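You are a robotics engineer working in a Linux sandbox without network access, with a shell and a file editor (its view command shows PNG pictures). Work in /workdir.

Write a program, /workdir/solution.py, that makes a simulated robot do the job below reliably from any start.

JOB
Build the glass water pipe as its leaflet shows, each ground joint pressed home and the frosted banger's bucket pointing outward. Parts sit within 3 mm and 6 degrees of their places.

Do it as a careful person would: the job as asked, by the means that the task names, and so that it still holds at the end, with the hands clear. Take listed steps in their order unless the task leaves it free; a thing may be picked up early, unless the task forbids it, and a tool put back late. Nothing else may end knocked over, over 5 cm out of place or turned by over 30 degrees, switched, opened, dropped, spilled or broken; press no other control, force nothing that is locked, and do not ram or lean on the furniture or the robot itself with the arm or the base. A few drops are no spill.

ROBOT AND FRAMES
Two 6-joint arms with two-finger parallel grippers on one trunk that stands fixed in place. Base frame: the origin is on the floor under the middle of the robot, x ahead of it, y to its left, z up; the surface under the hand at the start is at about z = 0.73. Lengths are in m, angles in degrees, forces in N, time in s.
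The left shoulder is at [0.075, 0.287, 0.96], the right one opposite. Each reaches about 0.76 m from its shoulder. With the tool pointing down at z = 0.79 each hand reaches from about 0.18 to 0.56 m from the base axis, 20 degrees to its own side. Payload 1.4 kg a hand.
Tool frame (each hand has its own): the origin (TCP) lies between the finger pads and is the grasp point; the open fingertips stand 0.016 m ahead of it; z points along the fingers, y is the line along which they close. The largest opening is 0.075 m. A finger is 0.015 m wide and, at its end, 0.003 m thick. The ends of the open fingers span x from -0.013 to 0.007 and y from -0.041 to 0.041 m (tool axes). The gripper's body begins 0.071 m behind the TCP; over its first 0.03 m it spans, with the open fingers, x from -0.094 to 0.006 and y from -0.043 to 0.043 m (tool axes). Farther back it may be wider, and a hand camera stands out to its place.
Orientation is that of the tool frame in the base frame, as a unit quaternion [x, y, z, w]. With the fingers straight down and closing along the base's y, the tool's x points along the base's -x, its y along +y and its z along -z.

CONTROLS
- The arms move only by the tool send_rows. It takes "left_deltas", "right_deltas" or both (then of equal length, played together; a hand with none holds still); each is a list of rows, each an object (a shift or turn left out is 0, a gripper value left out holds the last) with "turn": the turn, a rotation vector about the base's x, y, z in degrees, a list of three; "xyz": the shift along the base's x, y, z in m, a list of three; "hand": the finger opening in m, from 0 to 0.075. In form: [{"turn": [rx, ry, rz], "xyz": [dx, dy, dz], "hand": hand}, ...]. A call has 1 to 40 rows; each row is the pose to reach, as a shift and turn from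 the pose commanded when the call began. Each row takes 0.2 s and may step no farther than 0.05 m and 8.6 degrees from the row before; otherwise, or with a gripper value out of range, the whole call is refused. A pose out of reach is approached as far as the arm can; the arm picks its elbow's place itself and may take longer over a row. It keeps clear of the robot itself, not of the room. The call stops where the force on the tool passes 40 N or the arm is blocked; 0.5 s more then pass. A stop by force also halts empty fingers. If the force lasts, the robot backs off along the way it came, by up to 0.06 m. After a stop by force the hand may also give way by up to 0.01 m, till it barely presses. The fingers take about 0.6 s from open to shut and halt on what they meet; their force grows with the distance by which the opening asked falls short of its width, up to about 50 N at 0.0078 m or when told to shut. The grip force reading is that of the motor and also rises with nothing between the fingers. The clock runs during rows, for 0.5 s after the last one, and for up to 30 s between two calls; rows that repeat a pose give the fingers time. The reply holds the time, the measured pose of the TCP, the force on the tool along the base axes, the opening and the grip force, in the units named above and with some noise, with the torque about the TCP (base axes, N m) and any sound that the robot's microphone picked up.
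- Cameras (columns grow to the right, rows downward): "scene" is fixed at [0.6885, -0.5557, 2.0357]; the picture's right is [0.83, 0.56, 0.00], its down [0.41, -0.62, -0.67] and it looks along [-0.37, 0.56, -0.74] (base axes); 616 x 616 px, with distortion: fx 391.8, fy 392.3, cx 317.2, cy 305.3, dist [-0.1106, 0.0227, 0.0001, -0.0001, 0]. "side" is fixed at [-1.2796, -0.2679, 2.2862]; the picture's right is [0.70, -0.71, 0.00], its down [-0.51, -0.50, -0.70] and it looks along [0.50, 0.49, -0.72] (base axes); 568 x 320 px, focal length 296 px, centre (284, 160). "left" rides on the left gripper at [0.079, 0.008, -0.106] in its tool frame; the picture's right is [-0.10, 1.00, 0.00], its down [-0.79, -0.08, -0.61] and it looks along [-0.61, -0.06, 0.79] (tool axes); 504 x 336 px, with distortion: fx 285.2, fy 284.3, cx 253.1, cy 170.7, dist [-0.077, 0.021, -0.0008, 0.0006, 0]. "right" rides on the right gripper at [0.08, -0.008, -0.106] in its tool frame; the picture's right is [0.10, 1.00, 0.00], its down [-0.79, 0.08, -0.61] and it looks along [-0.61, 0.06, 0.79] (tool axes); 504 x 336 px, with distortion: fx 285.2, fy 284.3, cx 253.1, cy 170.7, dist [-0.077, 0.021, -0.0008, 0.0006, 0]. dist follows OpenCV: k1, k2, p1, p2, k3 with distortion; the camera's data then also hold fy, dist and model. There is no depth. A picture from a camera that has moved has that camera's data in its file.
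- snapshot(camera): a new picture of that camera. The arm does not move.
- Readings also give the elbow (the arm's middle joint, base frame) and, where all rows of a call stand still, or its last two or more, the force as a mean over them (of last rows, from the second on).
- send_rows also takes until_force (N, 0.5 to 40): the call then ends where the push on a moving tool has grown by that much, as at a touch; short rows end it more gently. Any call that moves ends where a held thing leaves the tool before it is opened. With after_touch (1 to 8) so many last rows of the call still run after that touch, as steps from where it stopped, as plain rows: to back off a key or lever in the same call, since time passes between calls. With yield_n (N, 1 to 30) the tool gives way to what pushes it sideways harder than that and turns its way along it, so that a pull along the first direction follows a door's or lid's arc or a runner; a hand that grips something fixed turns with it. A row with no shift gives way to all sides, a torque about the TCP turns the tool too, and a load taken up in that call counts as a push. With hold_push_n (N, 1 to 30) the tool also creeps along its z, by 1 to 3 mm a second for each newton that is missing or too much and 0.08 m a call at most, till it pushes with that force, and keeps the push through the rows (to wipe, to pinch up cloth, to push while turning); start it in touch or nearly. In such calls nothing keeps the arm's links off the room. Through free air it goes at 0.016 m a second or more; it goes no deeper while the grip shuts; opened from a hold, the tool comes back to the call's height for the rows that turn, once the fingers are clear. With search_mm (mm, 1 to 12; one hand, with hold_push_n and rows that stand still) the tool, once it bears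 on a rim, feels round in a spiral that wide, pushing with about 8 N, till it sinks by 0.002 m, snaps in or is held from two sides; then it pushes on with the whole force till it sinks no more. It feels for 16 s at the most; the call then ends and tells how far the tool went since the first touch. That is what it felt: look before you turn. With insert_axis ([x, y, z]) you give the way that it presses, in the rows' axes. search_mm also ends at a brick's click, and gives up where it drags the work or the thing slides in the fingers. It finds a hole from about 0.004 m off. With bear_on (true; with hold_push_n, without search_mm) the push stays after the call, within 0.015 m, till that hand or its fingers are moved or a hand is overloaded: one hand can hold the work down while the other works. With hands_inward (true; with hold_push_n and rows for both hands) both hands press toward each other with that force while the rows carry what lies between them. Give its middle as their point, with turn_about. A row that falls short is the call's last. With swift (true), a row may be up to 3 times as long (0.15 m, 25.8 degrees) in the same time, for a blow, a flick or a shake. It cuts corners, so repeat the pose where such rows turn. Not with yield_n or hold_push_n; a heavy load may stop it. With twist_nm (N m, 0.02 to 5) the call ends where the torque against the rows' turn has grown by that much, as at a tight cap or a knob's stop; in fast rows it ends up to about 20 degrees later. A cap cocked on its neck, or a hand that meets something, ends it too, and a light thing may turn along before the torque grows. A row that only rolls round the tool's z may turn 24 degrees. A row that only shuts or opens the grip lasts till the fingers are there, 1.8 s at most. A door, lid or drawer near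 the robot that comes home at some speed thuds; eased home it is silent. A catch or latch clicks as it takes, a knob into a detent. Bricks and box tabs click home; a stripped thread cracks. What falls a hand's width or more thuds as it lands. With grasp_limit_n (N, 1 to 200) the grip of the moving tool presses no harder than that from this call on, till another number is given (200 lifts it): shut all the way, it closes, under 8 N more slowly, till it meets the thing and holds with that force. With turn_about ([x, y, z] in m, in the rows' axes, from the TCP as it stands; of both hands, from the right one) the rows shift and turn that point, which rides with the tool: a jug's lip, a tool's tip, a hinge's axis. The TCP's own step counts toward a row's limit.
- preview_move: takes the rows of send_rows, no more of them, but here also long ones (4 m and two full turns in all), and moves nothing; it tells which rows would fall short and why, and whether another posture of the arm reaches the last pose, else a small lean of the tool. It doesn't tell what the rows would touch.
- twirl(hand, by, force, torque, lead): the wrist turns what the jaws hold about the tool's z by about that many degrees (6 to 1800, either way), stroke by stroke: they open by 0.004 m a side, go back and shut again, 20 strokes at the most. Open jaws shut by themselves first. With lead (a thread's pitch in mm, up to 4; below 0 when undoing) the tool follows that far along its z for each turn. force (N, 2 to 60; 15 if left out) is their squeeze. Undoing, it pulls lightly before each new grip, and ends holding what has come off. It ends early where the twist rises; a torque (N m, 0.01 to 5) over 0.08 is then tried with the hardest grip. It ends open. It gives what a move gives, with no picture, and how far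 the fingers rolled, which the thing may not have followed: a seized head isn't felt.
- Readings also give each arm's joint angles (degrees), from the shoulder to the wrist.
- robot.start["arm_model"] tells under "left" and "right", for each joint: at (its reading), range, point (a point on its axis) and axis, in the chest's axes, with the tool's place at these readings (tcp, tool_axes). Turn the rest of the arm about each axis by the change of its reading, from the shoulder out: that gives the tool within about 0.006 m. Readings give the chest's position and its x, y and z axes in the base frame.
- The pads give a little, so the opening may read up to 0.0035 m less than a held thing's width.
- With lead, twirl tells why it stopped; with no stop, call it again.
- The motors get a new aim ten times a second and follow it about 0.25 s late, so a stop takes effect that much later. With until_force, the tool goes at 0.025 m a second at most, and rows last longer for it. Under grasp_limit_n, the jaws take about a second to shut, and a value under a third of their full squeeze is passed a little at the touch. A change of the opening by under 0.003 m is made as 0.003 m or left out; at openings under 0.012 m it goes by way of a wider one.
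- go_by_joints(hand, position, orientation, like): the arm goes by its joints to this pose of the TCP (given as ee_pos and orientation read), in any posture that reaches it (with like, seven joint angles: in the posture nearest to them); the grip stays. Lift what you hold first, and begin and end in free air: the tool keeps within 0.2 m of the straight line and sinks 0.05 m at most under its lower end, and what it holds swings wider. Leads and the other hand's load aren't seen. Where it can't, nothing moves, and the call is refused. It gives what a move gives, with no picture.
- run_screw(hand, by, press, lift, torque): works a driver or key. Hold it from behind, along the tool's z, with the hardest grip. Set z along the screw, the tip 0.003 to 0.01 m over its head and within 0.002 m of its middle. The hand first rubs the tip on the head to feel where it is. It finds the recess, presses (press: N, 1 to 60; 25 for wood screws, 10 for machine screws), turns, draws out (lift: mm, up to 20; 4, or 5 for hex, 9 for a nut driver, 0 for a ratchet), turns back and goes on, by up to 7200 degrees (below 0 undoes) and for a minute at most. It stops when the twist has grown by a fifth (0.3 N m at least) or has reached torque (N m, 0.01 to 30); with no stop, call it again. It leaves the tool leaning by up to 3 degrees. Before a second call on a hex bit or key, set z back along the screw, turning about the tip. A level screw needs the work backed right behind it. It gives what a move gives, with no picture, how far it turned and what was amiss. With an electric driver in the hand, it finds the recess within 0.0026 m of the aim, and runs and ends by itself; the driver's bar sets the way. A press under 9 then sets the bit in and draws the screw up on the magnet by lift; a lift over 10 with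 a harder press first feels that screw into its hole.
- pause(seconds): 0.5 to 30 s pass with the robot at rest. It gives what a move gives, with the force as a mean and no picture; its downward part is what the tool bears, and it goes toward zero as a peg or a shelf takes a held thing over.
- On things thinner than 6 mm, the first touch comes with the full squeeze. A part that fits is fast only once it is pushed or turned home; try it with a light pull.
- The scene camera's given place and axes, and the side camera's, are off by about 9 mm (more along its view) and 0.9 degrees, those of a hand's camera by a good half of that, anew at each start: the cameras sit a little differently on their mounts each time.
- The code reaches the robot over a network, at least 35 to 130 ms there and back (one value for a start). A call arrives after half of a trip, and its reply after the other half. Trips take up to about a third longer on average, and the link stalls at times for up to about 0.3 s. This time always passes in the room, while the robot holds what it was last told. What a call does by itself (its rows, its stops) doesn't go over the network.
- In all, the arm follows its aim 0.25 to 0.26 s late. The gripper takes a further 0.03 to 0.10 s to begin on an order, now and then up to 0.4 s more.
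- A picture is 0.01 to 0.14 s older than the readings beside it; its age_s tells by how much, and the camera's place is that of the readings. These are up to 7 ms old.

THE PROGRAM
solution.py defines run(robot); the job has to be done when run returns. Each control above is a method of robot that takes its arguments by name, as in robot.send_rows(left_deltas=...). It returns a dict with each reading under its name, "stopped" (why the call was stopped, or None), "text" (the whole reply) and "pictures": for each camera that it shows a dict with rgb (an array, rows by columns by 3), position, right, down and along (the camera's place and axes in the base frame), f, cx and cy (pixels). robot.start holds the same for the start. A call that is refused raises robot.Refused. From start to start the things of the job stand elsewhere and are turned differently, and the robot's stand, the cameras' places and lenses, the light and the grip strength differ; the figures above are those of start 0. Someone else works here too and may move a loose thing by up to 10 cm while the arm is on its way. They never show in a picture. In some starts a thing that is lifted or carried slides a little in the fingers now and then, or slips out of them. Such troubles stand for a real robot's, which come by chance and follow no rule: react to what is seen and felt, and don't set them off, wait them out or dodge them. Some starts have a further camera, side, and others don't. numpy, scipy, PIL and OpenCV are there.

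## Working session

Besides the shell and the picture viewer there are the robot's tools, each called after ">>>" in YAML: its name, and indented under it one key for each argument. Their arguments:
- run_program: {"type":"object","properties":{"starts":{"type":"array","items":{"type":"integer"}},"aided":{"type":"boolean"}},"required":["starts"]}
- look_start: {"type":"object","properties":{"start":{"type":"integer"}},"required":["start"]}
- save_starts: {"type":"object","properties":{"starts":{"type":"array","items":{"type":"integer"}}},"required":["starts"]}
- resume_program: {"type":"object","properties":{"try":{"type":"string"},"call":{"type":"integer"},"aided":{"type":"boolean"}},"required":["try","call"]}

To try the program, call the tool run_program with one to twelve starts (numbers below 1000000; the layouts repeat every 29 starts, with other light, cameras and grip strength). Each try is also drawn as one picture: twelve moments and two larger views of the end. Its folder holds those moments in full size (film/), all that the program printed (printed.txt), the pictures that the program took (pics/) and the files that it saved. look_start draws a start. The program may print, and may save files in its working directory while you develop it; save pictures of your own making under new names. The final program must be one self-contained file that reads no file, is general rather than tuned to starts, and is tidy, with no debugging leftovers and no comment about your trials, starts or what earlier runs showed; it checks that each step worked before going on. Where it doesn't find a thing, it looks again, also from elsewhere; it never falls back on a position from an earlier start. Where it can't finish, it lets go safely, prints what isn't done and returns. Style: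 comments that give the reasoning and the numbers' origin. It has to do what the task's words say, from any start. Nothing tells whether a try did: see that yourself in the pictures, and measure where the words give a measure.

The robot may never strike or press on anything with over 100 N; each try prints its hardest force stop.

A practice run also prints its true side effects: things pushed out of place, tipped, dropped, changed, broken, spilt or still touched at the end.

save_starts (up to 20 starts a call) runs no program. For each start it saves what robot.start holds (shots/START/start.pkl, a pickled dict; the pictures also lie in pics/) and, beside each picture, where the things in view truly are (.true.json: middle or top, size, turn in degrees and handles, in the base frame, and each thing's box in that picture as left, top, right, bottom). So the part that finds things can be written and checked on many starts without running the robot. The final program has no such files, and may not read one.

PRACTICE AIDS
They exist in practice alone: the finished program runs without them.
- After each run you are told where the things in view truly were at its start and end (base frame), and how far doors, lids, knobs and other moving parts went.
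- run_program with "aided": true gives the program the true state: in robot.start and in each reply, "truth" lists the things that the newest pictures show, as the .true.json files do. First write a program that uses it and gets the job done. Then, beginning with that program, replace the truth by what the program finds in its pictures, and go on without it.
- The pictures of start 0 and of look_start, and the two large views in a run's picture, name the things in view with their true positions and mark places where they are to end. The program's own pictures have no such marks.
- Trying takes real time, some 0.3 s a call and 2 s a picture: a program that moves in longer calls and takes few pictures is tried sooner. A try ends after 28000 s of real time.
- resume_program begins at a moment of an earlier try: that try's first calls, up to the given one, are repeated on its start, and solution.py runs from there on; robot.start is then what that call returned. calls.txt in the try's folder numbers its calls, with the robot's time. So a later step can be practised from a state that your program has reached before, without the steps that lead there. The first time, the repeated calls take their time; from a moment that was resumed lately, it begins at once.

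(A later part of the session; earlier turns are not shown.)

```bash
cd /workdir && cat src/55_plan.py
```

```text
# ----------------------------------------------------------------------------- planning

BACK_OFF = 0.05      # along the fingers, which takes their tips clear of any part
SPARE = 0.018        # by which the fingers open wider than the part
LEAST_SPARE = 0.007  # the same where it lies close to something; the aim is good to 2 mm a side
LIFT = 0.045         # takes any part out of its hole in the rack
FIRM_PUSH = 22       # N; nearly twice what a ground joint takes to snap home
GOOD_ENOUGH = 3.2    # merit of a move that needs no search for a regrasp; the best have about 4.7
PARK = {side: frame((0.29, 0.43 * side, 1.02), tool_axes(0.0, 25 * DEG)) for side in (1, -1)}


class Grips:
    """The ways to hold a part: tool poses in its frame, with width, worth and the push that each may give.

    The fingers close across one of its cylinders, pitched by any angle to the cylinder's axis. A grip on a mere
    rim, or on what goes into the socket, only serves to turn the part over, and may give no push."""

    def __init__(self, part):
        poses, widths, worths, pushes = [], [], [], []
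        for solid in part.solids:
            for z0, z1, r0, slope in zip(solid.z0, solid.z1, solid.r0, solid.slope):
                in_socket = solid is part.solids[0] and z0 < (SEATS[part.name][2] - 0.1) * MM
                rim = z1 - z0 < 5 * MM
                if abs(slope) > 0.05 or z1 - z0 < (3.4 if part.round else 9) * MM or in_socket and not part.round:
                    continue
                height, depth, pitch, spin = combinations(
                    np.linspace(z0 + 2 * MM, z1 - 2 * MM, 1 if rim else 4), np.array([0, 6, 11]) * MM,
                    np.arange(-175, 180, 10) * DEG, [0.0] if part.round else np.arange(24) * 15 * DEG)
                tools = frame(np.outer(height, UP), tool_axes(spin, pitch)) @ frame(np.outer(-depth, UP))
                contact = self.contact(tools, z0, z1)
                width, tools = 2 * max(r0, r0 + slope * (z1 - z0)), solid.pose @ tools
                good = contact > min(4 * MM, 0.9 * (z1 - z0))
                # No wider piece of the part may come between the fingers, even 2 mm off the aim.
                for miss in (-2 * MM, 2 * MM):
                    points = hand_points(shifted(tools[good], miss * solid.pose[:3, 2]), width + 1 * MM)
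                    room = clearance_from(part.solids, frame(), points.reshape(-1, 3), 0.045)
                    good[good] = (room.reshape(points.shape[:2]) > HAND_RADII).all(1)
                # Held far beside its foot, a part aims badly. A push there pries, and from about 1 N m on tips the base.
                lever = length(carry(solid.pose, np.outer(height[good], UP))[:, :2])
                poses += [tools[good]]
                widths += [np.full(good.sum(), width)]
                worths += [np.minimum(contact[good] / (14 * MM), 1) - 15 * depth[good] - 750 * lever ** 2]
                pushes += [np.minimum(0.75 / np.maximum(lever, 1e-3), 0 if rim or in_socket else 30)]
        self.poses, self.widths, self.worths, self.pushes = map(np.concatenate, (poses, widths, worths, pushes))

    @staticmethod
    def contact(tools, z0, z1):
        """Length of the cylinder's axis that lies on the pads, 2 mm inside the fingers' edges."""
        x, _, z = np.moveaxis(carry(inverse(tools), np.outer(np.linspace(z0, z1, 24), UP)), -1, 0) / MM
        at, far, _ = np.array(FINGER_SECTIONS[::-1]).T
        return ((abs(z - 0.5) < 12.5) & (x < 6) & (x > np.interp(z, at, far) + 2)).mean(1) * (z1 - z0)


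def resting(part, axes):
    """The part's pose with these axes in which it touches a level top and has its middle over the origin."""
    return frame(np.r_[-(axes @ part.middle)[:2], -(part.skin @ axes[2]).min()], axes)


def rest_poses(part):
    """How a part can rest on a level top, the steadiest way first."""
    normals = -ConvexHull(part.skin).equations[:, :3]
    if part.round:
        outline = np.c_[np.hypot(*part.skin[:, :2].T), part.skin[:, 2]]
        flat = -ConvexHull(np.r_[outline, outline * (-1, 1)]).equations
        normals = np.c_[abs(flat[:, 0]), 0 * flat[:, 0], flat[:, 1]]
    heights = (((part.skin.mean(0) if part.round else part.middle) - part.skin) @ normals.T).max(0)
    kept = []
    for k in np.argsort(heights):
        near = angle_between(normals, normals[k]) < 25 * DEG
        if heights[k] < heights[near].min() + 1 * MM and all(angle_between(normals[k], n) > 12 * DEG for n in kept):
            kept.append(normals[k])
    return np.array([resting(part, swing(normal, UP)) for normal in kept])


def backed_off(pose, by=BACK_OFF):
    return shifted(pose, -by * pose[..., :3, 2])


class Move:
    """Taking a part with a grip (the tool's pose in its frame) and bringing it to the pose goal."""

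    def __init__(self, merit, arm, grip, width, spare, push, goal, to_seat):
        self.merit, self.arm, self.grip, self.width, self.spare, self.push = merit, arm, grip, width, spare, push
        self.goal, self.to_seat = goal, to_seat


class Planner:
    """Finds grips, viewpoints and ways for the arms that keep clear of everything known."""

    def __init__(self, world):
        self.world, self.random = world, np.random.default_rng(0)
        self.grips = {name: Grips(world.bodies[name]) for name in SEATS}
        self.failed = []  # tool poses at which something went wrong; others are tried first

    def room(self, arm, poses, opening, ignore=(), close=(), sweep=(0,)):
        """Clearance of the arm and its load at each tool pose, with the other arm shifted by each of sweep. The
        fingertips may come 6 mm nearer to the table and to the bodies in close, since a touch there is harmless."""
        world = self.world
        _, joints, axes = arm.placed(arm.reading_at(poses))
        forearm = np.stack([joints[:, 3] + share * (joints[:, 2] - joints[:, 3]) for share in (0, 0.25, 0.5)]
                           + [joints[:, 4] + share * WRIST_MOTOR * arm.side * axes[:, 4] for share in (0.55, 0.92)], 1)
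        loads = [body for body in world.known_bodies() if body.parent is arm and body not in ignore]
        points = np.concatenate([hand_points(poses, opening), forearm]
                                + [carry(poses @ body.local, body.skin) for body in loads], 1)
        radii, leeway = np.zeros((2, points.shape[1]))
        radii[:len(HAND_RADII) + 5] = np.r_[HAND_RADII, [0.05] * 5]
        leeway[np.flatnonzero(HAND_POINTS[:, 2] > -0.02)] = 6 * MM
        room, flat = points[..., 2] - TABLE_Z + leeway, points.reshape(-1, 3)
        # The leaflet and the robot are known less well than the glass, so they get a wider berth.
        things = [(body.solids, body.pose, leeway if body in close else -0.01 if body.solids is LEAFLET else 0)
                  for body in world.known_bodies() if body not in ignore and body not in loads]
        things += [(PLATFORM, frame(), -0.005)]
        if world.bench is not None:
            things += [(CORNER, world.bench, 0)]
            room = np.minimum(room, BENCH_HALF_WIDTH - abs(points[..., 1] - world.bench[1, 3]))
        things += [(solids, shifted(pose, by), -0.015) for solids, pose in world.arms[-arm.side].whole() for by in sweep]
        for solids, pose, allowance in things:
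            room = np.minimum(room, clearance_from(solids, pose, flat, 0.1).reshape(room.shape) + allowance)
        return (room - radii).min(1)

    def merit(self, arm, poses, widths, lift, part, close, spare):
        """How good each tool pose is for closing on the part or letting it go; -inf where it will not do.
        Room counts up to 12 mm and the joints' margin up to 12 degrees, as the arm's errors stay well within those.
        Fingers that close level, and a wrist near the middle of its range, are preferred."""
        merit = np.full(len(poses), -np.inf)
        index = np.flatnonzero((abs(poses[:, 2, 1]) < 0.3) & (poses[:, 2, 2] < 0.1))
        poses, widths = poses[index], widths[index]
        q = arm.reading_at(np.array([poses, shifted(poses, lift * UP), backed_off(poses)]))
        q, margin = q[0], joint_margin(q).min(0)
        room = np.where(margin > 4 * DEG, 1.0, -1.0)
        for tools, opening in ((poses, widths + spare), (poses, widths), (backed_off(poses), widths + spare)):
            left = np.flatnonzero(room > 2 * MM)
            for batch in (left[first:first + 300] for first in range(0, len(left), 300)):
                room[batch] = np.minimum(room[batch], self.room(arm, tools[batch], opening[batch], [part], close, ()))
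        ease = np.minimum(room / (12 * MM), 1) + np.minimum(margin / (12 * DEG), 1)
        strain = abs(poses[:, 2, 1]) + 0.1 * abs(q[:, 5]) + 0.1 * abs(q[:, 4] - np.pi / 2)
        for failed in self.failed:
            strain += 0.7 * (abs((poses - failed) * (1, 1, 1, 10)).max((1, 2)) < 0.35)
        merit[index] = np.where(room > 2 * MM, ease - strain, -np.inf)
        return merit

    def rate(self, arm, part, poses, grips, widths, lift, close=(), spare=SPARE):
        """Merit of each grip (columns) on the part at each pose (rows), and the poses spun about its axis to suit."""
        poses = poses[:, None]
        if part.round:
            axis = poses[..., :3, 2]
            tilted = turn(np.multiply.outer(angle_between(axis, UP), (0, 1, 0)))
            poses = (upright(poses[..., :3, 3], heading(axis)) @ frame(axes=tilted)
                     @ upright((0, 0, 0), np.arange(24) * 15 * DEG))
        tools = poses[:, None] @ grips[:, None]
        widths = np.broadcast_to(widths[:, None], tools.shape[:3]).ravel()
        merit = self.merit(arm, tools.reshape(-1, 4, 4), widths, lift, part, close, spare).reshape(tools.shape[:3])
        return merit.max(2), poses[np.arange(len(poses))[:, None], merit.argmax(2)]

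    def rate_seat(self, arm, part, grips, widths):
        """Like rate, at the part's seat. A low pitch lets the camera see the joint and spares the soft wrist.
        The banger can also be stood in its socket with its bucket turned aside, at the cost of another move."""
        spins = np.zeros(1) if part.round else np.r_[-120:-29:15, 0, 30:121:15] * DEG
        merit, poses = self.rate(arm, part, self.world.seat(part) @ upright((0, 0, 0), spins), grips, widths,
                                 CLEAR_HEIGHTS[part.name] + 0.02, [self.world.bodies[SEATS[part.name][0]]])
        pitch = angle_between(grips[:, :3, 2], -UP) * np.where(grips[:, 2, 0] < 0, 1, -1.5)
        merit -= 0.8 * abs(pitch - 12 * DEG) + 1.5 * (spins != 0)[:, None]
        return merit.max(0), poses[merit.argmax(0), np.arange(len(grips))]

    def rate_pick(self, arm, part, grips, widths, spare):
        supports = [self.world.base, *self.world.racks.values(), part.parent]
        merit, poses = self.rate(arm, part, part.pose[None], grips, widths, LIFT, supports, spare)
        return merit[0], poses[0]

    def rests(self, part):
        """How the part can be left on the table: in each steady rest and, on a wide foot, so nearly upright
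        that it will right itself. The banger is also stood up, to be caught by its bucket."""
        rests, lean = rest_poses(part), self.steadiness(part, frame()) - 12 * DEG
        rests = [rest[:3, :3] for k, rest in enumerate(rests) if abs(rest[2, 2]) < 0.9
                 and (k == 0 or (self.steadiness(part, rest) > 10 * DEG if part.round else k == 1))]
        return rests + [np.eye(3), turn((0, lean, 0))] * bool(lean > 8 * DEG or not part.round)

    def places(self, part, axes):
        """Poses on the table, which begins 0.26 m before the kit's middle, for a part that is tilted
        like these axes, with 25 mm to spare for rolling."""
        count = 30 if axes[2, 2] > 0.9 else 200
        spots = self.world.bench[:3, 3] + self.random.uniform((-0.18, -0.42, 0), (0.06, 0.42, 0), (4 * count, 3))
        poses = upright(spots, self.random.uniform(-np.pi, np.pi, len(spots))) @ resting(part, axes)
        points = carry(poses, part.skin)
        room = np.min([clearance_from(body.solids, body.pose, points.reshape(-1, 3)).reshape(points.shape[:2]).min(1)
                       for body in self.world.known_bodies() if body is not part], 0)
        return poses[room > 0.025][:count]

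    @staticmethod
    def steadiness(part, rest):
        """The angle by which a part at rest has to tip lengthwise before it falls."""
        x, _, z = carry(rest, part.skin).T
        foot = x[z < 0.5 * MM] - x.mean()
        return np.arctan2(min(foot.max(), -foot.min()), z.mean())

    def spread_out(self, grips, merit, count):
        """So many grips that will do: the best of each direction, and others at random if those are too few."""
        chosen, usable = [], np.argsort(-merit)[:(merit > -np.inf).sum()]
        for k in usable:
            if len(chosen) < count and all(abs(grips[k, :3, :3] - grips[j, :3, :3]).max() > 0.1 for j in chosen):
                chosen.append(k)
        return np.array(chosen + list(self.random.permutation(np.setdiff1d(usable, chosen))), int)[:count]

    def move(self, merit, arm, part, k, spare, start, goal, to_seat):
        """The move with the part's grip k, which was rated with the part spun to start and to goal."""
        grips, spin = self.grips[part.name], inverse(part.pose) @ start
        return Move(merit, arm, spin @ grips.poses[k], grips.widths[k], spare, grips.pushes[k], goal @ inverse(spin), to_seat)

    def seat_worths(self, part):
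        """For each arm: what each grip is worth for seating the part, and the part's pose then. A grip that cannot
        press a joint home costs a second one, in which nothing else matters as much."""
        grips, worths = self.grips[part.name], {}
        cost = 0 if part.name in DROP_IN else 6 if self.world.in_socket(part) else 0.4
        for arm in self.world.arms.values():
            merit, poses = self.rate_seat(arm, part, grips.poses, grips.widths)
            merit[grips.pushes == 0] = -np.inf
            lags = lag_per_newton(*arm.placed(arm.reading_at(poses @ grips.poses))[1:], poses[:, None, :3, 3])
            push = np.minimum(grips.pushes, MOST_LAG / abs(lags).max(1))
            worths[arm] = merit + grips.worths - cost * np.maximum(1 - push / FIRM_PUSH, 0), poses
        return worths

    def stopovers(self, part, worths):
        """The places on the table from which the part is best taken to its seat, with that move's merit.
        Where there is no such move, it is still some gain if the part gets nearer to upright, or else
        just into the open and crosswise to the arm, where the wrist can pitch farthest to raise it."""
        grips, chosen = self.grips[part.name], []
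        for places in (self.places(part, axes) for axes in self.rests(part)):
            gain = places[:, 2, 2] - part.pose[2, 2]
            onward = np.where(gain > 0.3, gain - 3, 0.5 * abs(places[:, 1, 2]) - 4.4)
            for arm, (worth, _) in worths.items():
                few = self.spread_out(grips.poses, worth, 20 if part.round else 60)
                if len(few):
                    merit = self.rate(arm, part, places, grips.poses[few], grips.widths[few], LIFT)[0]
                    onward = np.maximum(onward, (merit + worth[few]).max(1))
            best = np.argsort(-onward)[:50]
            chosen.append((places[best], onward[best]))
        return map(np.concatenate, zip(*chosen))

    def next_move(self, part, spare, earlier):
        """The pick and the put-down that bring the part to its seat, or else to a place on the table
        from where a new grip will: a lying part is first turned so that it points at the arm. Each of the
        earlier moves with it counts against another stopover, as a part seldom stays just as it was left."""
        grips, worths, moves = self.grips[part.name], self.seat_worths(part), []
        for arm, (worth, goals) in worths.items():
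            fit = np.flatnonzero(worth > -np.inf)
            if len(fit):
                merit, starts = self.rate_pick(arm, part, grips.poses[fit], grips.widths[fit], spare)
                best = (merit + worth[fit]).argmax()
                k = fit[best]
                moves.append(self.move(merit[best] + worth[k], arm, part, k, spare, starts[best], goals[k], True))
        if not self.world.in_socket(part) and all(move.merit < GOOD_ENOUGH for move in moves):
            places, onward = self.stopovers(part, worths)
            for arm in worths:
                picks, starts = self.rate_pick(arm, part, grips.poses, grips.widths, spare)
                few = self.spread_out(grips.poses, picks + grips.worths, 25 if part.round else 60)
                if len(few):
                    merit, goals = self.rate(arm, part, places, grips.poses[few], grips.widths[few], LIFT)
                    # The worse of the two moves counts most, and a regrasp has to gain something.
                    first = merit + (picks + grips.worths)[few] - 0.8
                    merit = 0.8 * np.minimum(first, onward[:, None]) + 0.1 * (first + onward[:, None]) - 0.5 - 0.3 * earlier
                    place, k = np.unravel_index(merit.argmax(), merit.shape)
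                    moves.append(self.move(merit.max(), arm, part, few[k], spare, starts[few[k]], goals[place, k], False))
        return max((move for move in moves if move.merit > -5), default=None, key=lambda move: move.merit)

    def put_down(self, part):
        """The best pose on the table for the part as it sits in the hand now: at worst, tilted as it is."""
        arm, (places, onward) = part.parent, self.stopovers(part, self.seat_worths(part))
        places = np.concatenate([places] + [self.places(part, axes) for axes in self.rests(part) + [part.pose[:3, :3]]])
        onward = np.r_[np.maximum(onward, 0), np.zeros(len(places) - len(onward))]
        merit, goals = self.rate(arm, part, places, inverse(part.local)[None], np.array([arm.opening]), LIFT)
        return goals[(merit[:, 0] + onward).argmax(), 0]

    def stroke(self, part):
        """For a loose part that no grip fits: a level stroke of the shut fingers through its middle that pushes it
        toward more room, and rather toward the robot. Gives the arm and the tool's first and last pose, or None."""
        world, points, strokes = self.world, carry(part.pose, part.skin), []
        low, high = points[:, 2].min(), points[:, 2].max()
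        way, behind, share, yaw, pitch = combinations(np.arange(16) * np.pi / 8, (0.4, 0.7, 1), (0.3, 0.6, 0.85),
                                                      np.arange(-80, 81, 40) * DEG, (0, 25 * DEG))
        ways = np.c_[np.cos(way), np.sin(way), 0 * way]
        others = [body for body in world.known_bodies() if body is not part and carry(body.pose, body.skin)[:, 2].max() > low + 5 * MM]
        ahead = points + np.multiply.outer((0.01, 0.025, 0.045), ways)[:, :, None]
        room = np.min([clearance_from(body.solids, body.pose, ahead.reshape(-1, 3), 0.04) for body in others], 0)
        room = room.reshape(ahead.shape[:3]).min(2)
        gain = np.where(room.min(0) > -2 * MM, room[2] / 0.02 - share, -np.inf) + np.sign(world.bench[0, 3] - 0.08 - part.centre[0]) * ways[:, 0]
        for arm in world.arms.values():
            tips = np.c_[np.tile(part.centre[:2], (len(way), 1)), low + share * (high - low)]
            middles = backed_off(frame(tips, tool_axes(heading(part.centre - SHOULDER[arm.side]) + yaw, pitch)), 0.015)
            first, last = shifted(middles, -ways * (behind * part.radius + 0.01)[:, None]), shifted(middles, 0.015 * ways)
            merit, supports = gain.copy(), [world.base, *world.racks.values()]
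            for poses, ignore in ((first, ()), (backed_off(first), ()), (middles, [part]), (last, [part]), (backed_off(last), [part])):
                left = np.flatnonzero((merit > -np.inf) & (joint_margin(arm.reading_at(poses)) > 4 * DEG))
                clear = left[self.room(arm, poses[left], 0.0, ignore, supports) > 3 * MM]
                merit[np.setdiff1d(np.arange(len(merit)), clear)] = -np.inf
            strokes.append((merit.max(), arm, first[merit.argmax()], last[merit.argmax()]))
        best = max(strokes, key=lambda stroke: stroke[0])
        return best[1:] if best[0] > -np.inf else None

    def viewpoint(self, arm, target, distance, unlike=(), ignore=(), sweep=(0,)):
        """A tool pose whose camera sees the target from about this distance, clear of the fingers
        in the picture and, as far as can be, square to the directions in unlike."""
        yaw, pitch, far, side = combinations(np.arange(-120, 121, 15), np.arange(-25, 70, 13), (1, 1.25, 1.55), (-0.35, 0, 0.35))
        tools = frame(axes=tool_axes(heading(target - SHOULDER[arm.side]) + yaw * DEG, pitch * DEG))
        cameras = tools @ arm.mount
        sights = (cameras[:, :3, :3] @ unit(np.c_[side, 0 * side - 0.24, 0 * side + 1])[..., None])[..., 0]
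        tools = shifted(tools, target - sights * (far * distance)[:, None] - cameras[:, :3, 3])
        q = arm.reading_at(tools)
        # The hand stays above any part that may be lying about unseen.
        keep = (joint_margin(q) > 6 * DEG) & (hand_points(tools, arm.opening)[..., 2].min(1) > TABLE_Z + 0.07)
        tools, sights, q, far, side = tools[keep], sights[keep], q[keep], far[keep], side[keep]
        if not len(tools):
            return None
        room = self.room(arm, tools, arm.opening, sweep=sweep)
        hidden = np.zeros(len(tools))
        for offset in np.r_[np.eye(3), -np.eye(3)] * 0.012:
            hidden += np.any([first_hit([solid], pose, target + offset, -sights) < far * distance
                              for owner, solid, pose in self.world.screens(arm) if owner is not arm and owner not in ignore], 0)
        merit = np.minimum(room / 0.04, 1) - 0.3 * hidden - (far - 1) - 0.2 * abs(side) - 0.05 * length(q - arm.q)
        for other in unlike:
            merit += 2 * length(np.cross(sights, unit(other))) / len(unlike)
        merit[room < 0.02] = -np.inf
        return tools[merit.argmax()] if merit.max() > -np.inf else None

    def route(self, arm, goal, least):
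        """Joint angles along a clear way to a goal with at least this room, and the room at each; None if there is none.
        The way is the cheapest through a few raised poses, whose legs are checked only as they are needed."""
        ends = np.array([arm.pose, goal])
        raised = [shifted(ends, height * UP + back * unit((SHOULDER[arm.side] - ends[:, :3, 3]) * (1, 1, 0)))
                  for height, back in ((0.03, 0), (0.07, 0), (0.13, 0), (0.06, 0.07), (0.14, 0.1), (0, 0.08))]
        q = arm.reading_at(np.concatenate([ends, backed_off(ends), PARK[arm.side][None]] + raised))
        q = np.r_[q, q[:2].mean(0) + self.random.normal(size=(12, 6)) * (0.2, 0.3, 0.3, 0.3, 0.2, 0.2)]
        poses = arm.placed(q)[0]
        room = self.room(arm, poses, arm.opening)
        if room[1] < least or joint_margin(q[1]) < 0.5 * DEG:
            return None
        floor = min(0.012, room[0] - 2 * MM, room[1] - 2 * MM)
        keep = np.r_[True, True, (joint_margin(q[2:]) > 3 * DEG) & (room[2:] > floor)]
        q, poses = q[keep], poses[keep]
        cost = length(poses[:, None, :3, 3] - poses[:, :3, 3]) + 0.1 * length(q[:, None] - q) + 0.02
        legs = {}
        while True:
            total, previous = dijkstra(cost, indices=0, return_predecessors=True)
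            if np.isinf(total[1]):
                return None
            stops = [1]
            while stops[0]:
                stops.insert(0, previous[stops[0]])
            pairs = list(zip(stops, stops[1:]))
            if all(pair in legs for pair in pairs):
                return [legs[pair] for pair in pairs]
            for a, b in set(pairs) - set(legs):
                along = np.linspace(q[a], q[b], 3 + int(cost[a, b] / 0.012))
                room = self.room(arm, arm.placed(along)[0], arm.opening)
                legs[a, b] = along, room
                crowding = (np.maximum(1 - room / 0.035, 0) ** 2).mean()
                cost[a, b] = cost[a, b] * (1 + 25 * crowding) if room.min() >= floor else np.inf
```

```bash
cd /workdir && cat src/60_motion.py src/65_eyes.py; head -c 2500 src/90_network.py; echo ...; tail -c 600 src/90_network.py
```

```text
# ----------------------------------------------------------------------------- moving

class Hands:
    """The robot's controls in terms of true tool poses.

    A joint comes to rest short of its aim by its friction and sag. Every move therefore
    changes the aim by as much as the joints have to change, which keeps that lag out of it."""

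    def __init__(self, robot, world):
        self.robot, self.world, self.snaps = robot, world, 0
        self.note(robot.start)
        self.aim = {arm: arm.q for arm in world.arms.values()}
        for arm in world.arms.values():
            arm.reported_mount = inverse(arm.read) @ self.reported_camera(robot.start["pictures"][arm.name])

    @staticmethod
    def reported_camera(picture):
        axes = Rotation.from_matrix(np.c_[picture["right"], picture["down"], picture["along"]]).as_matrix()
        return frame(picture["position"], axes)

    def note(self, reply):
        self.reply = reply
        self.snaps += "snap" in reply.get("text", "")
        for arm in self.world.arms.values():
            axes = Rotation.from_quat(reply[arm.name + "_orientation"]).as_matrix()
            arm.set_read(frame(reply[arm.name + "_ee_pos"], axes))
            arm.opening = reply[arm.name + "_opening"]

    def force(self, arm):
        """The force on the tool, as a mean where the last rows stood still."""
        return np.array(self.reply.get(arm.name + "_mean force", self.reply[arm.name + "_contact_force"]))

    def picture(self, arm):
        picture = self.robot.snapshot(camera=arm.name)["pictures"][arm.name]
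        arm.set_read(self.reported_camera(picture) @ inverse(arm.reported_mount))
        self.world.age(arm)
        return View(arm, picture)

    def play(self, arm, aims, opening=None, **options):
        """Send the arm through these joint aims, a row each. Tells whether it got through them all."""
        fingers = {} if opening is None else {"hand": float(np.clip(opening, 0, 0.075))}
        for first in range(0, len(aims), 40):
            batch, start = np.array(aims[first:first + 40]), forward(arm.side, self.aim[arm])[0]
            steps = [between(start, pose) for pose in forward(arm.side, batch)[0]]
            rows = [dict(fingers, xyz=shift.tolist(), turn=(rotvec / DEG).tolist()) for shift, rotvec in steps]
            try:
                self.note(self.robot.send_rows(**{arm.name + "_deltas": rows}, **options))
            except self.robot.Refused:
                return False
            # After a stop, or a row that fell short, the robot takes the pose where it is for its aim.
            if self.reply["stopped"] or "out of reach" in self.reply["text"]:
                self.aim.update({each: each.q for each in (self.aim if self.reply["stopped"] else [arm])})
                self.note(self.robot.pause(seconds=1.5))  # what has slipped out comes to rest, and the fingers shut
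                return False
            self.aim[arm] = batch[-1]
        return True

    @staticmethod
    def paced(arm, along, stride):
        """Rows along these joint angles that step by stride at most, and by 7.5 degrees."""
        poses = forward(arm.side, along)[0]
        turns = length(rotvec_of(poses[1:, :3, :3] @ poses[:-1, :3, :3].swapaxes(1, 2)))
        time = np.r_[0, np.cumsum(np.maximum(length(np.diff(poses[:, :3, 3], axis=0)) / stride, turns / (7.5 * DEG)) + 1e-6)]
        rows = np.linspace(0, time[-1], 2 + int(time[-1]))[1:]
        return list(np.transpose([np.interp(rows, time, angles) for angles in along.T]))

    def aim_for(self, arm, aim, stride=0.012, still=0):
        """Change the joints' aim and hold it for so many rows."""
        return self.play(arm, self.paced(arm, np.array([self.aim[arm], aim]), stride) + [aim] * still)

    def glide(self, arm, pose, stride=0.012, still=0):
        """Take the tool to a pose nearby along a straight line."""
        shift, rotvec = between(arm.pose, pose)
        shares = np.linspace(0, 1, 2 + int(length(shift) / 0.015 + length(rotvec) / 0.2))
        along = np.array([arm.reading_at(moved_by(arm.pose, share * shift, share * rotvec)) for share in shares])
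        rows = self.paced(arm, along - along[0] + self.aim[arm], stride)
        return self.play(arm, rows + rows[-1:] * still)

    def settle(self, arm, pose, within=0.8 * MM, tries=3):
        """Correct until the tool is at pose; its height matters half as much. Tells whether the way was free:
        friction swallows up to 7 mm of a correction, and one that fails by more is taken back."""
        for _ in range(tries):
            aim, (shift, rotvec) = self.aim[arm], between(arm.pose, pose)
            if length(shift * (1, 1, 0.5)) < within and length(rotvec) < 1.2 * DEG:
                break
            if not self.glide(arm, moved_by(arm.pose, shift, 0.8 * rotvec)):
                return False
            if length(between(arm.pose, pose)[0]) > max(0.7 * length(shift), 8 * MM):
                self.aim_for(arm, aim)
                return False
        return True

    def follow(self, arm, legs):
        """Play a route of the planner's: slowly where there is little room, with a halt at each corner."""
        rows, lag = [], self.aim[arm] - arm.q
        way = np.cumsum([0] + [length(along[-1] - along[0]) for along, _ in legs])
        for (along, room), begin, end in zip(legs, way, way[1:]):
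            # After a long way the joints end up with another lag, which is best taken as none.
            share = np.linspace(begin, end, len(along))[:, None] / max(way[-1], 0.5)
            rows += self.paced(arm, along + (1 - share) * lag, np.clip(np.minimum(room[1:], room[:-1]), 0.012, 0.04))
            rows += rows[-1:]
        return self.play(arm, rows)

    def fingers(self, arm, opening, **options):
        """Five rows also cover the half second by which the gripper may begin late."""
        return self.play(arm, [self.aim[arm]] * 5, opening, **options)


# ----------------------------------------------------------------------------- finding things

# Spreads for World.loosen: mm along and degrees about x, y and z.
STANDING = np.array([1, 1, 0, 0, 0, 0.4])           # per mm by which a rack or the base may have slid
ROLLING = np.array([1, 1, 0.1, 0.3, 0.3, 2])        # the same for a loose part
SLIPPING = np.array([1, 0.1, 1, 0.2, 1.5, 0.2])     # the same between the pads, in the tool's axes
IN_SOCKET = np.array([0.3, 0.3, 1, 0.8, 0.8, 1.5])  # the same in a hole
LYING = np.array([1, 1, 0.6, 1.5, 1.5, 2])          # a loose part seen afresh, which may lean on something


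class Window:
    """What a view shows around a place, on a square grid of rays, for judging one body's poses there."""

    def __init__(self, world, view, body, centre):
        camera = view.arm.camera
        self.body, self.eye = body, camera[:3, 3]
        grid = np.transpose(combinations(*[np.linspace(-1.5, 1.5, 40) * body.radius] * 2))
        self.rays = unit(centre - self.eye + grid @ swing(UP, unit(centre - self.eye))[:, :2].T)
        pixels = view.project(camera, self.eye + self.rays)
        self.depth = np.where(view.inside(pixels) & (self.rays @ camera[:3, 2] > 0.5), np.inf, 0)
        self.weight = ((self.depth > 0).mean() + 1e-3) / max(length(centre - self.eye), 0.15) ** 2
        if body.solids is RACK:
            self.depth[sample(view.clutter, (pixels[None] - 0.5) / 2)[0] > 0.5] = 0
        for owner, solid, pose in world.screens(view.arm):
            if owner is not body:
                hit = first_hit([solid], pose, self.eye, self.rays)
                # In front of something with the same look, the body would not show either.
                self.depth = np.minimum(self.depth, np.where(np.isfinite(hit) & (solid.look in body.looks), 0, hit))
        self.chance = sum(view.chance(look, pixels[None])[0] for look in body.looks) * (self.depth > 0)

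    def overlap(self, pose):
        """Area that both the pose and the picture give to the body, and area that either does."""
        hit = first_hit(self.body.solids, pose, self.eye, self.rays)
        shows = hit < self.depth
        both, unseen = self.chance[shows].sum(), np.isfinite(hit).sum() - shows.sum()
        return self.weight * np.array([both, shows.sum() + self.chance.sum() - both + 0.05 * unseen + 1])


def likeness(windows, pose):
    both, either = sum(window.overlap(pose) for window in windows)
    return both / either


class Eyes:
    """Keeps the world's poses true to the hand cameras' pictures."""

    def __init__(self, world, hands):
        self.world, self.hands = world, hands

    def look(self, *arms):
        views = [self.hands.picture(arm) for arm in arms]
        self.update(views)
        return views

    def update(self, views):
        world = self.world
        bodies = [body for body in world.bodies.values() if not body.lost and body.solids is not LEAFLET]
        for body in bodies:
            if body.parent is None or isinstance(body.parent, Arm):
                self.doubt(body, 0.2 if body.parent is None else 0.6)
        world.fit(views, bodies)

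    def doubt(self, body, by):
        """Allow for the body's having moved by some mm, in the ways that its support lets it."""
        if isinstance(body.parent, Arm):
            self.world.loosen(body, by * SLIPPING, body.parent.pose)
        elif body.parent is not None:
            self.world.loosen(body, by * IN_SOCKET, body.pose)
        else:
            self.world.loosen(body, by * (ROLLING if body.name in SEATS else STANDING))

    def confirm(self, body, views):
        """Whether the views show the body where it is thought to be, after following a small move of it."""
        world = self.world
        for by in (4, 12):
            before, saved = world.agreement(views, body), world.save()
            if before > 0.7:
                break
            self.doubt(body, by)
            self.update(views)
            if world.agreement(views, body) < max(before + 0.1, 0.55):
                world.restore(saved)
        return world.agreement(views, body) > 0.45

    def follow_swing(self, part, views):
        """A part that is held at a thin place can swing between the pads, farther than a fit would follow it."""
        world, arm, pads = self.world, part.parent, frame(5 * MM * UP)
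        before, saved = world.agreement(views, part), world.save()
        windows = self.windows(part, views, (part.centre + arm.pose[:3, 3]) / 2)
        swings = pads @ frame(axes=turn(np.outer(np.arange(-90, 91, 6) * DEG, (0, 1, 0)))) @ inverse(pads) @ part.local
        best = max(before + 0.3, 0.45), saved
        for pose in sorted(arm.pose @ swings, key=lambda pose: -likeness(windows, pose))[:3]:
            part.local = inverse(arm.pose) @ self.climb(part, windows, pose, [0, 2, 4], arm.pose[:3, :3])[1]
            self.doubt(part, 3)
            self.update(views)
            best = max(best, (world.agreement(views, part), world.save()), key=lambda result: result[0])
            world.restore(saved)
        world.restore(best[1])

    def refute(self, body, views):
        """Whether the views ought to show a good stretch of the body's outline, and do not."""
        return not self.confirm(body, views) and len(self.world.shown(views, body)) > 25

    def revise(self, older):
        """Give older views the benefit of what has been learnt about the arms' lasting errors since."""
        for view in older:
            view.arm.restore(np.r_[self.world.arms[view.arm.side].errors[:18], view.arm.errors[18:]], 0)

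    def windows(self, body, views, centre):
        return [Window(self.world, view, body, centre) for view in views]

    def blobs(self, body, view):
        """Rays to the largest patches of the body's look that nothing known accounts for."""
        camera, chance = view.arm.camera, view.chances[body.solids[0].look].copy()
        rows, columns = np.nonzero(chance > 0.1)
        rays = view.rays(camera, np.c_[columns, rows] * 2 + 0.5)
        for owner, solid, pose in self.world.screens(view.arm):
            if owner is not body and solid.look in body.looks:
                hit = np.isfinite(first_hit([solid], pose, camera[:3, 3], rays))
                chance[rows[hit], columns[hit]] = 0
        patches = cv2.GaussianBlur(chance, (0, 0), 2) > 0.3
        _, _, stats, centres = cv2.connectedComponentsWithStats(patches.astype(np.uint8))
        rays = view.rays(camera, centres[1 + np.argsort(-stats[1:, cv2.CC_STAT_AREA])] * 2 + 0.5)
        x, y, _ = (camera[:3, 3] + rays * (TABLE_Z + body.middle[2] - camera[2, 3]) / np.minimum(rays[:, 2:], -0.01)).T
        return rays[(x > 0.12) & (x < 1) & (abs(y) < BENCH_HALF_WIDTH)][:3]

    def at_rest(self, body, sights):
        """For each sight (eye and ray), poses with the body's middle on it: a stack for the table, one for a rack's top."""
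        if body.name in SEATS:
            rests = np.r_[rest_poses(body), frame(-body.middle * (1, 1, 0))[None]]
            poses = (upright((0, 0, 0), np.arange(18) * 20 * DEG)[:, None] @ rests).reshape(-1, 4, 4)
        else:
            poses = upright((0, 0, 0), np.arange(-30, 31, 15) * DEG)  # these face the robot, more or less
        heights = carry(poses, body.middle)[:, 2]
        for (eye, ray), level in itertools.product(sights, (0, RACK_TOP) if body.name in SEATS else (0,)):
            spots = eye + np.outer((TABLE_Z + level + heights - eye[2]) / min(ray[2], -0.01), ray)
            spot = spots.mean(0)
            on_rack = any(clearance_from(RACK, rack.pose, spot[None])[0] < body.radius
                          for rack in self.world.racks.values() if not rack.lost)
            if on_rack or not level:
                yield spot, shifted(poses, spots - np.outer(heights, UP))

    @staticmethod
    def at_any_tilt(part, sights):
        """A part that has fallen may lean on anything: stacks of poses for the spots where most of the sights cross."""
        spots = np.zeros((0, 3))
        for (a, u), (b, v) in itertools.combinations(sights, 2):
            if length(np.cross(u, v)) > 0.3:
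                s, t, gap = np.linalg.solve(np.c_[u, -v, unit(np.cross(u, v))], b - a)
                if abs(gap) < 0.5 * part.radius and min(s, t) > 0.05 and (a + s * u)[2] > TABLE_Z:
                    spots = np.r_[spots, [(a + s * u + b + t * v) / 2]]
        axes = Rotation.random(150 if part.round else 900, 0).as_matrix()
        for _ in range(3):
            if len(spots):
                near = length(spots[:, None] - spots) < 0.4 * part.radius
                near = near[near.sum(1).argmax()]
                spot, spots = spots[near].mean(0), spots[~near]
                yield spot, frame(spot, axes) @ frame(-part.middle)

    def suits(self, body, spot):
        """The racks look alike, and are told apart by their side."""
        return all(side * spot[1] > 0.05 for side, rack in self.world.racks.items() if rack is body)

    @staticmethod
    def climb(body, windows, pose, ways, axes=np.eye(3)):
        """Move the pose in these ways (shifts 0 to 2, turns 3 to 5) for as long as that makes it more like the pictures."""
        best, stride = likeness(windows, pose), 0.3
        steps = np.r_[np.eye(6)[ways], -np.eye(6)[ways]] * np.repeat([body.radius, 1], 3)
        while stride > 0.02:
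            about = frame(carry(pose, body.middle), axes)
            tries = [about @ nudge(stride * step) @ inverse(about) @ pose for step in steps]
            values = [likeness(windows, each) for each in tries]
            if max(values) > best + 0.002:
                best, pose = max(values), tries[np.argmax(values)]
            else:
                stride /= 2
        return best, pose

    def likeliest(self, body, views, stacks, ways):
        """The best few poses that the stacks lead to."""
        found, spots = [], []
        for spot, poses in stacks:
            if self.suits(body, spot) and all(length(spot - other) > 0.25 * body.radius for other in spots):
                spots.append(spot)
                windows = sorted(self.windows(body, views, spot), key=lambda window: -window.weight * window.chance.sum())[:3]
                values = np.array([likeness(windows, pose) for pose in poses])
                found += [(values[k], poses[k], windows) for k in np.argsort(-values)[:8]]
        found.sort(key=lambda guess: -guess[0])
        found = [self.climb(body, windows, pose, ways) for value, pose, windows in found[:10] if value > 0.6 * found[0][0] > 0.07]
        return [pose for _, pose in sorted(found, key=lambda guess: -guess[0])[:5 if body.name in SEATS else 1]]

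    def trial(self, body, views, parent, pose, bonus=0.0):
        """Fit the body to the views from this pose on. Gives its likeness then and that state of the world."""
        world, saved = self.world, self.world.save()
        world.put(body, parent, pose, 2 * IN_SOCKET if parent else 5 * LYING if body.name in SEATS else 30 * STANDING)
        if body.solids is not LEAFLET:
            world.fit(views, [body])
        result = likeness(self.windows(body, views, body.centre), body.pose) + bonus, world.save()
        world.restore(saved)
        return result

    def find(self, body, views, least=0.55):
        """Search the views for the body, wherever it may rest. Tells whether a pose was at least this like them."""
        world = self.world
        sights = [(view.arm.camera[:3, 3], ray) for view in views for ray in self.blobs(body, view)]
        poses = self.likeliest(body, views, self.at_rest(body, sights), [0, 1, 5])
        results = [self.trial(body, views, None, pose) for pose in poses + ([body.pose] if body.known and not body.parent else [])]
        # In a hole less of a part shows, and a likeness is less likely to be chance; at a free tilt it is more so.
        results += [self.trial(body, views, *hole, bonus=0.2) for hole in world.holes(body)]
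        if body.name in SEATS and all(value < 0.72 for value, _ in results):
            poses = self.likeliest(body, views, self.at_any_tilt(body, sights), slice(6))
            results += [self.trial(body, views, None, pose, bonus=-0.04) for pose in poses]
        value, best = max(results, key=lambda result: result[0], default=(0, None))
        if value > least:
            world.restore(best)
            world.loosen(body, 1.5 * (IN_SOCKET if body.parent else LYING if body.name in SEATS else STANDING))
        return value > least

    def find_fixtures(self, views, older):
        """Find the base and the racks, or find them anew where they fit badly."""
        for body in (self.world.base, *self.world.racks.values()):
            # Until both cameras have seen the base, they disagree by centimetres, so each is taken alone.
            for chosen in [views + older] if older else [[view] for view in views]:
                if body.lost or older and self.world.agreement(views + older, body) < 0.6:
                    self.find(body, chosen)
                    self.update(views)
                    self.revise(older)
        if self.world.bench is None and not self.world.base.lost:
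            self.world.bench = frame(self.world.base.pose[:3, 3])

    def fill_racks(self, parts, views):
        """Put those of the parts in their holes in the racks that the views show there."""
        world, saved = self.world, {part: (part.parent, part.local, part.missed) for part in parts}
        parts = [part for part in parts if not world.racks[SLOTS[part.name][0]].lost]
        for part in parts:
            rack = world.racks[SLOTS[part.name][0]]
            world.put(part, rack, rack.pose @ slot_pose(part.name), IN_SOCKET * (1, 1, 0.3, 1, 1, 1), rack.pose @ slot_pose(part.name))
        for part in [part for part in parts if likeness(self.windows(part, views, part.centre), part.pose) < 0.3]:
            part.parent, part.local, part.missed = saved[part]


def frozen(views):
    """The views with their cameras fixed where they stand now, for use after the arms have moved on."""
    for view in views:
        view.arm = copy.copy(view.arm)
    return views
# ----------------------------------------------------------------------------- the network

# Kernel width, inputs and outputs of each layer, in the order in which segment uses them.
LAYERS = [(3, 12, 16), (3, 16, 16), (1, 64, 24), (3, 24, 24), (1, 96, 32), (3, 32, 32), (1, 128, 32), (3, 32, 32),
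          (3, 32, 32), (1, 32, 128), (3, 32, 32), (1, 32, 96), (3, 24, 24), (1, 24, 64), (3, 16, 16), (1, 16, 32),
          (1, 32, 15)]


@functools.cache
def network():
    """Kernel and bias of each layer. WEIGHTS holds all kernels as bytes, then each layer's scale and bias."""
    packed = lzma.decompress(base64.b85decode("".join(WEIGHTS.split())))
    ends = np.cumsum([width * width * inputs * outputs for width, inputs, outputs in LAYERS])
    kernels = np.split(np.frombuffer(packed[:ends[-1]], np.int8), ends)
    extras = np.split(np.frombuffer(packed[ends[-1]:], "<f2").astype(np.float32), np.cumsum([1 + size[2] for size in LAYERS]))
    return [(kernel.reshape(size[0], *size) * extra[0], extra[1:]) for size, kernel, extra in zip(LAYERS, kernels, extras)]


# Fitted to hand-camera pictures of the kit in which the shapes above, at their poses, gave each pixel's look.
WEIGHTS = """
{Wp48S^xk9=GL@E0stWa8~^|S5YJf5;T})lIsgCxfW2yj%L4eIW7%MDIG&S#m<Q5k;Do?;-Em0UJ1dm-3$-ZP2lup#=JuY0B$W*mLGZ7zqokPTju*^5_Uuzr
?jX)|*irnJhu$HkpOuy=qPM(00oGrRly*KXvf9^&LOlt8C(nQeTf;oGr>|;h<sdH!@sSc-GIIVg%}dECzmZ*bq5kNZ|J^*I#3CTL&rS|t30G87R#xHuLdJt|
Y%mBMU}z&bi=!X+)K2Oq7(vq5QI3Muo6mdUYMM0wK3w6$28}27>|M*aX+wbV@qhizUayO*Xq%w}3;%p0aXPek_bqYQ)k5kT3wdjGw^v31>G+Fkhq%ZGhzM&7
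qHOB@gqrG1y{cdwB{2t6!4T5EdvCci+&}}BqeRzZz*7g?ti=XY{A`Z44|SOS>(rEBm5U$l-V8XfS6)6Poj_y<GxXKm&IlixSvuZ%kFj?M<Vi~l9El$a_lki{
B9c~`q6pb_tiyxB8LX|0I2D++#v+(D^9}<!=Z1Z+*tk5V7MSMS2$pOzSUIRazhQSVy-axmnlQDIgV7mxX`VeKU!U`w%8;~L;OSFzBV4OO*Hmp&g`_=K|I8Ey
GfQ1K6qGTK`UvvBA&HG>mLortjn4hfSzRb^US=zOmoph6VT*1sV$p*MgLnTGCsLyfki0Ofg$quI!en-)m8sUH@?|+iOnJ2DcFvXjE6BVRBxwkxfjJz|QI~8<
Yh+6$5HY=-vl;>9B3UwnxAH!C8u%bqX*P8g+*~S$IeSkST96RxI#kRm<dG~xtFy~!C_?~=cbgbTw!oJpQ9n(Y@=wSe@6m_mT>{JS0p8L?_Dz*{F1Nk6FnukS
?+^gtPbF*x2*3QzD{%pXvQ<?Zs8Yk-Z}ag89p*9gXs@>{p6M?Qr+Oae@sqkheO%6CnETTlB-b<>Q`dvy3K9C~e!cC0XY(~4()R)p$Ir(QrncwTCaWrSNVW!E
MhPpagqg}lqpYCnBZ1De+YczcjY)ysppl!NofB6q`@Mn7mH_j0L5bI=Ejvc+gzPG$f$C{^D}Rdg)$YM?NaLlChLFu}ZSK2Q?^3|Hrd)K_sOCk0`fCpd>DYjo
*$nozGNnHOAaaG;Hs?I|_KXYVok5D&Bg((gGX4338^1E~O*OPx?LWA_TR~IkyMxCpDPvO4;1QHVkt{x}QE&bq6JlV4?QP&BUNLK0865Of`Zr{>u8f=4dH`II
{he|<H9DKo(0nW^uP78I+BmA4aq(RA&*wy!l|*s-<ktFoG#P6;cJJOCrJZ2Tcj5dGqFNgc?9AUKC^yGxSmk{9coDm`E...
hf8j{$fx$a&1rjx=<A<qmR1JPyxZItymv~V(7>e#O7jE+~R5$l_{bqo9>gs{lv4<41#?r&tkYqI+I%|ckkGO}Q3vlrT!xu1c)w8=hxYM)^PF<VOm?J*r
V`rNBxCUfNt(^Z`MUv7QxGQM{{%IeYp;9XVBwSy*J+)!sz3hn1gFH%jAk>$!V$KdRFYfyc4I&xO4COgdBo`ua`OHHjj66O7&4HW>NOec|est_>%AG|SiWx9A
v|i1#2M#F7{2&!cWuIJ48`ERrYL=w@8s!0@*-?fv9)1M6vY!4?G}JXSIcDNek0~Sj{U^o560Hl}Ipy;cuc5i~+ft;n2+_CaU*Va-FYG_oJv9PQsNCnLjN#P4
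0fJJPhG`)en_DAP&m>a_=jutK;TA{v<G1Hn9r@AkMDc06OK^JU%ykJ_nY8xz1|g;uN?kf%+qfv+h3Xmf{$WRPw=zeTn$PJVZKMM&r_6=kZx{GTzsC+H9U#J`
Nc8OI$|-d;4;U}LUlf~CsO?i{7DKCDtUyvit(`?L5>GU`!3aNsY8pWE3OYquE*1!{1}DL300000D<W<KI4eg$00Gv%1JJw#=_2HKvBYQl0ssI200dcD
"""
```

```bash
cd /workdir && rm -rf old/src22 && cp -r src old/src22 && cat src/[0-9]*.py > solution.py && python3 -c "
import ast,re
s=open('solution.py').read();t=ast.parse(s)
names={n.id for n in ast.walk(t) if isinstance(n,ast.Name) and isinstance(n.ctx,ast.Load)}|{n.attr for n in ast.walk(t) if isinstance(n,ast.Attribute) and isinstance(n.ctx,ast.Load)}
defs=[n.name for n in ast.walk(t) if isinstance(n,(ast.FunctionDef,ast.ClassDef))]+[x.id for n in t.body if isinstance(n,ast.Assign) for tt in n.targets for x in ast.walk(tt) if isinstance(x,ast.Name)]
print('unused',[d for d in defs if d not in names and not d.startswith('__')])
print('longest',max(len(l) for l in s.splitlines()),'lines',s.count(chr(10)),'bytes',len(s))
print([l for l in s.split('WEIGHTS = ')[0].splitlines() if re.search(r'open\(|pickle|truth|debug|TODO',l)])
" && md5sum solution.py && cp solution.py old/final_a.py
```

```text
unused ['run']
longest 145 lines 2700 bytes 188667
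[]
9124f222c9af005d6789548aa7c40d16  solution.py
```

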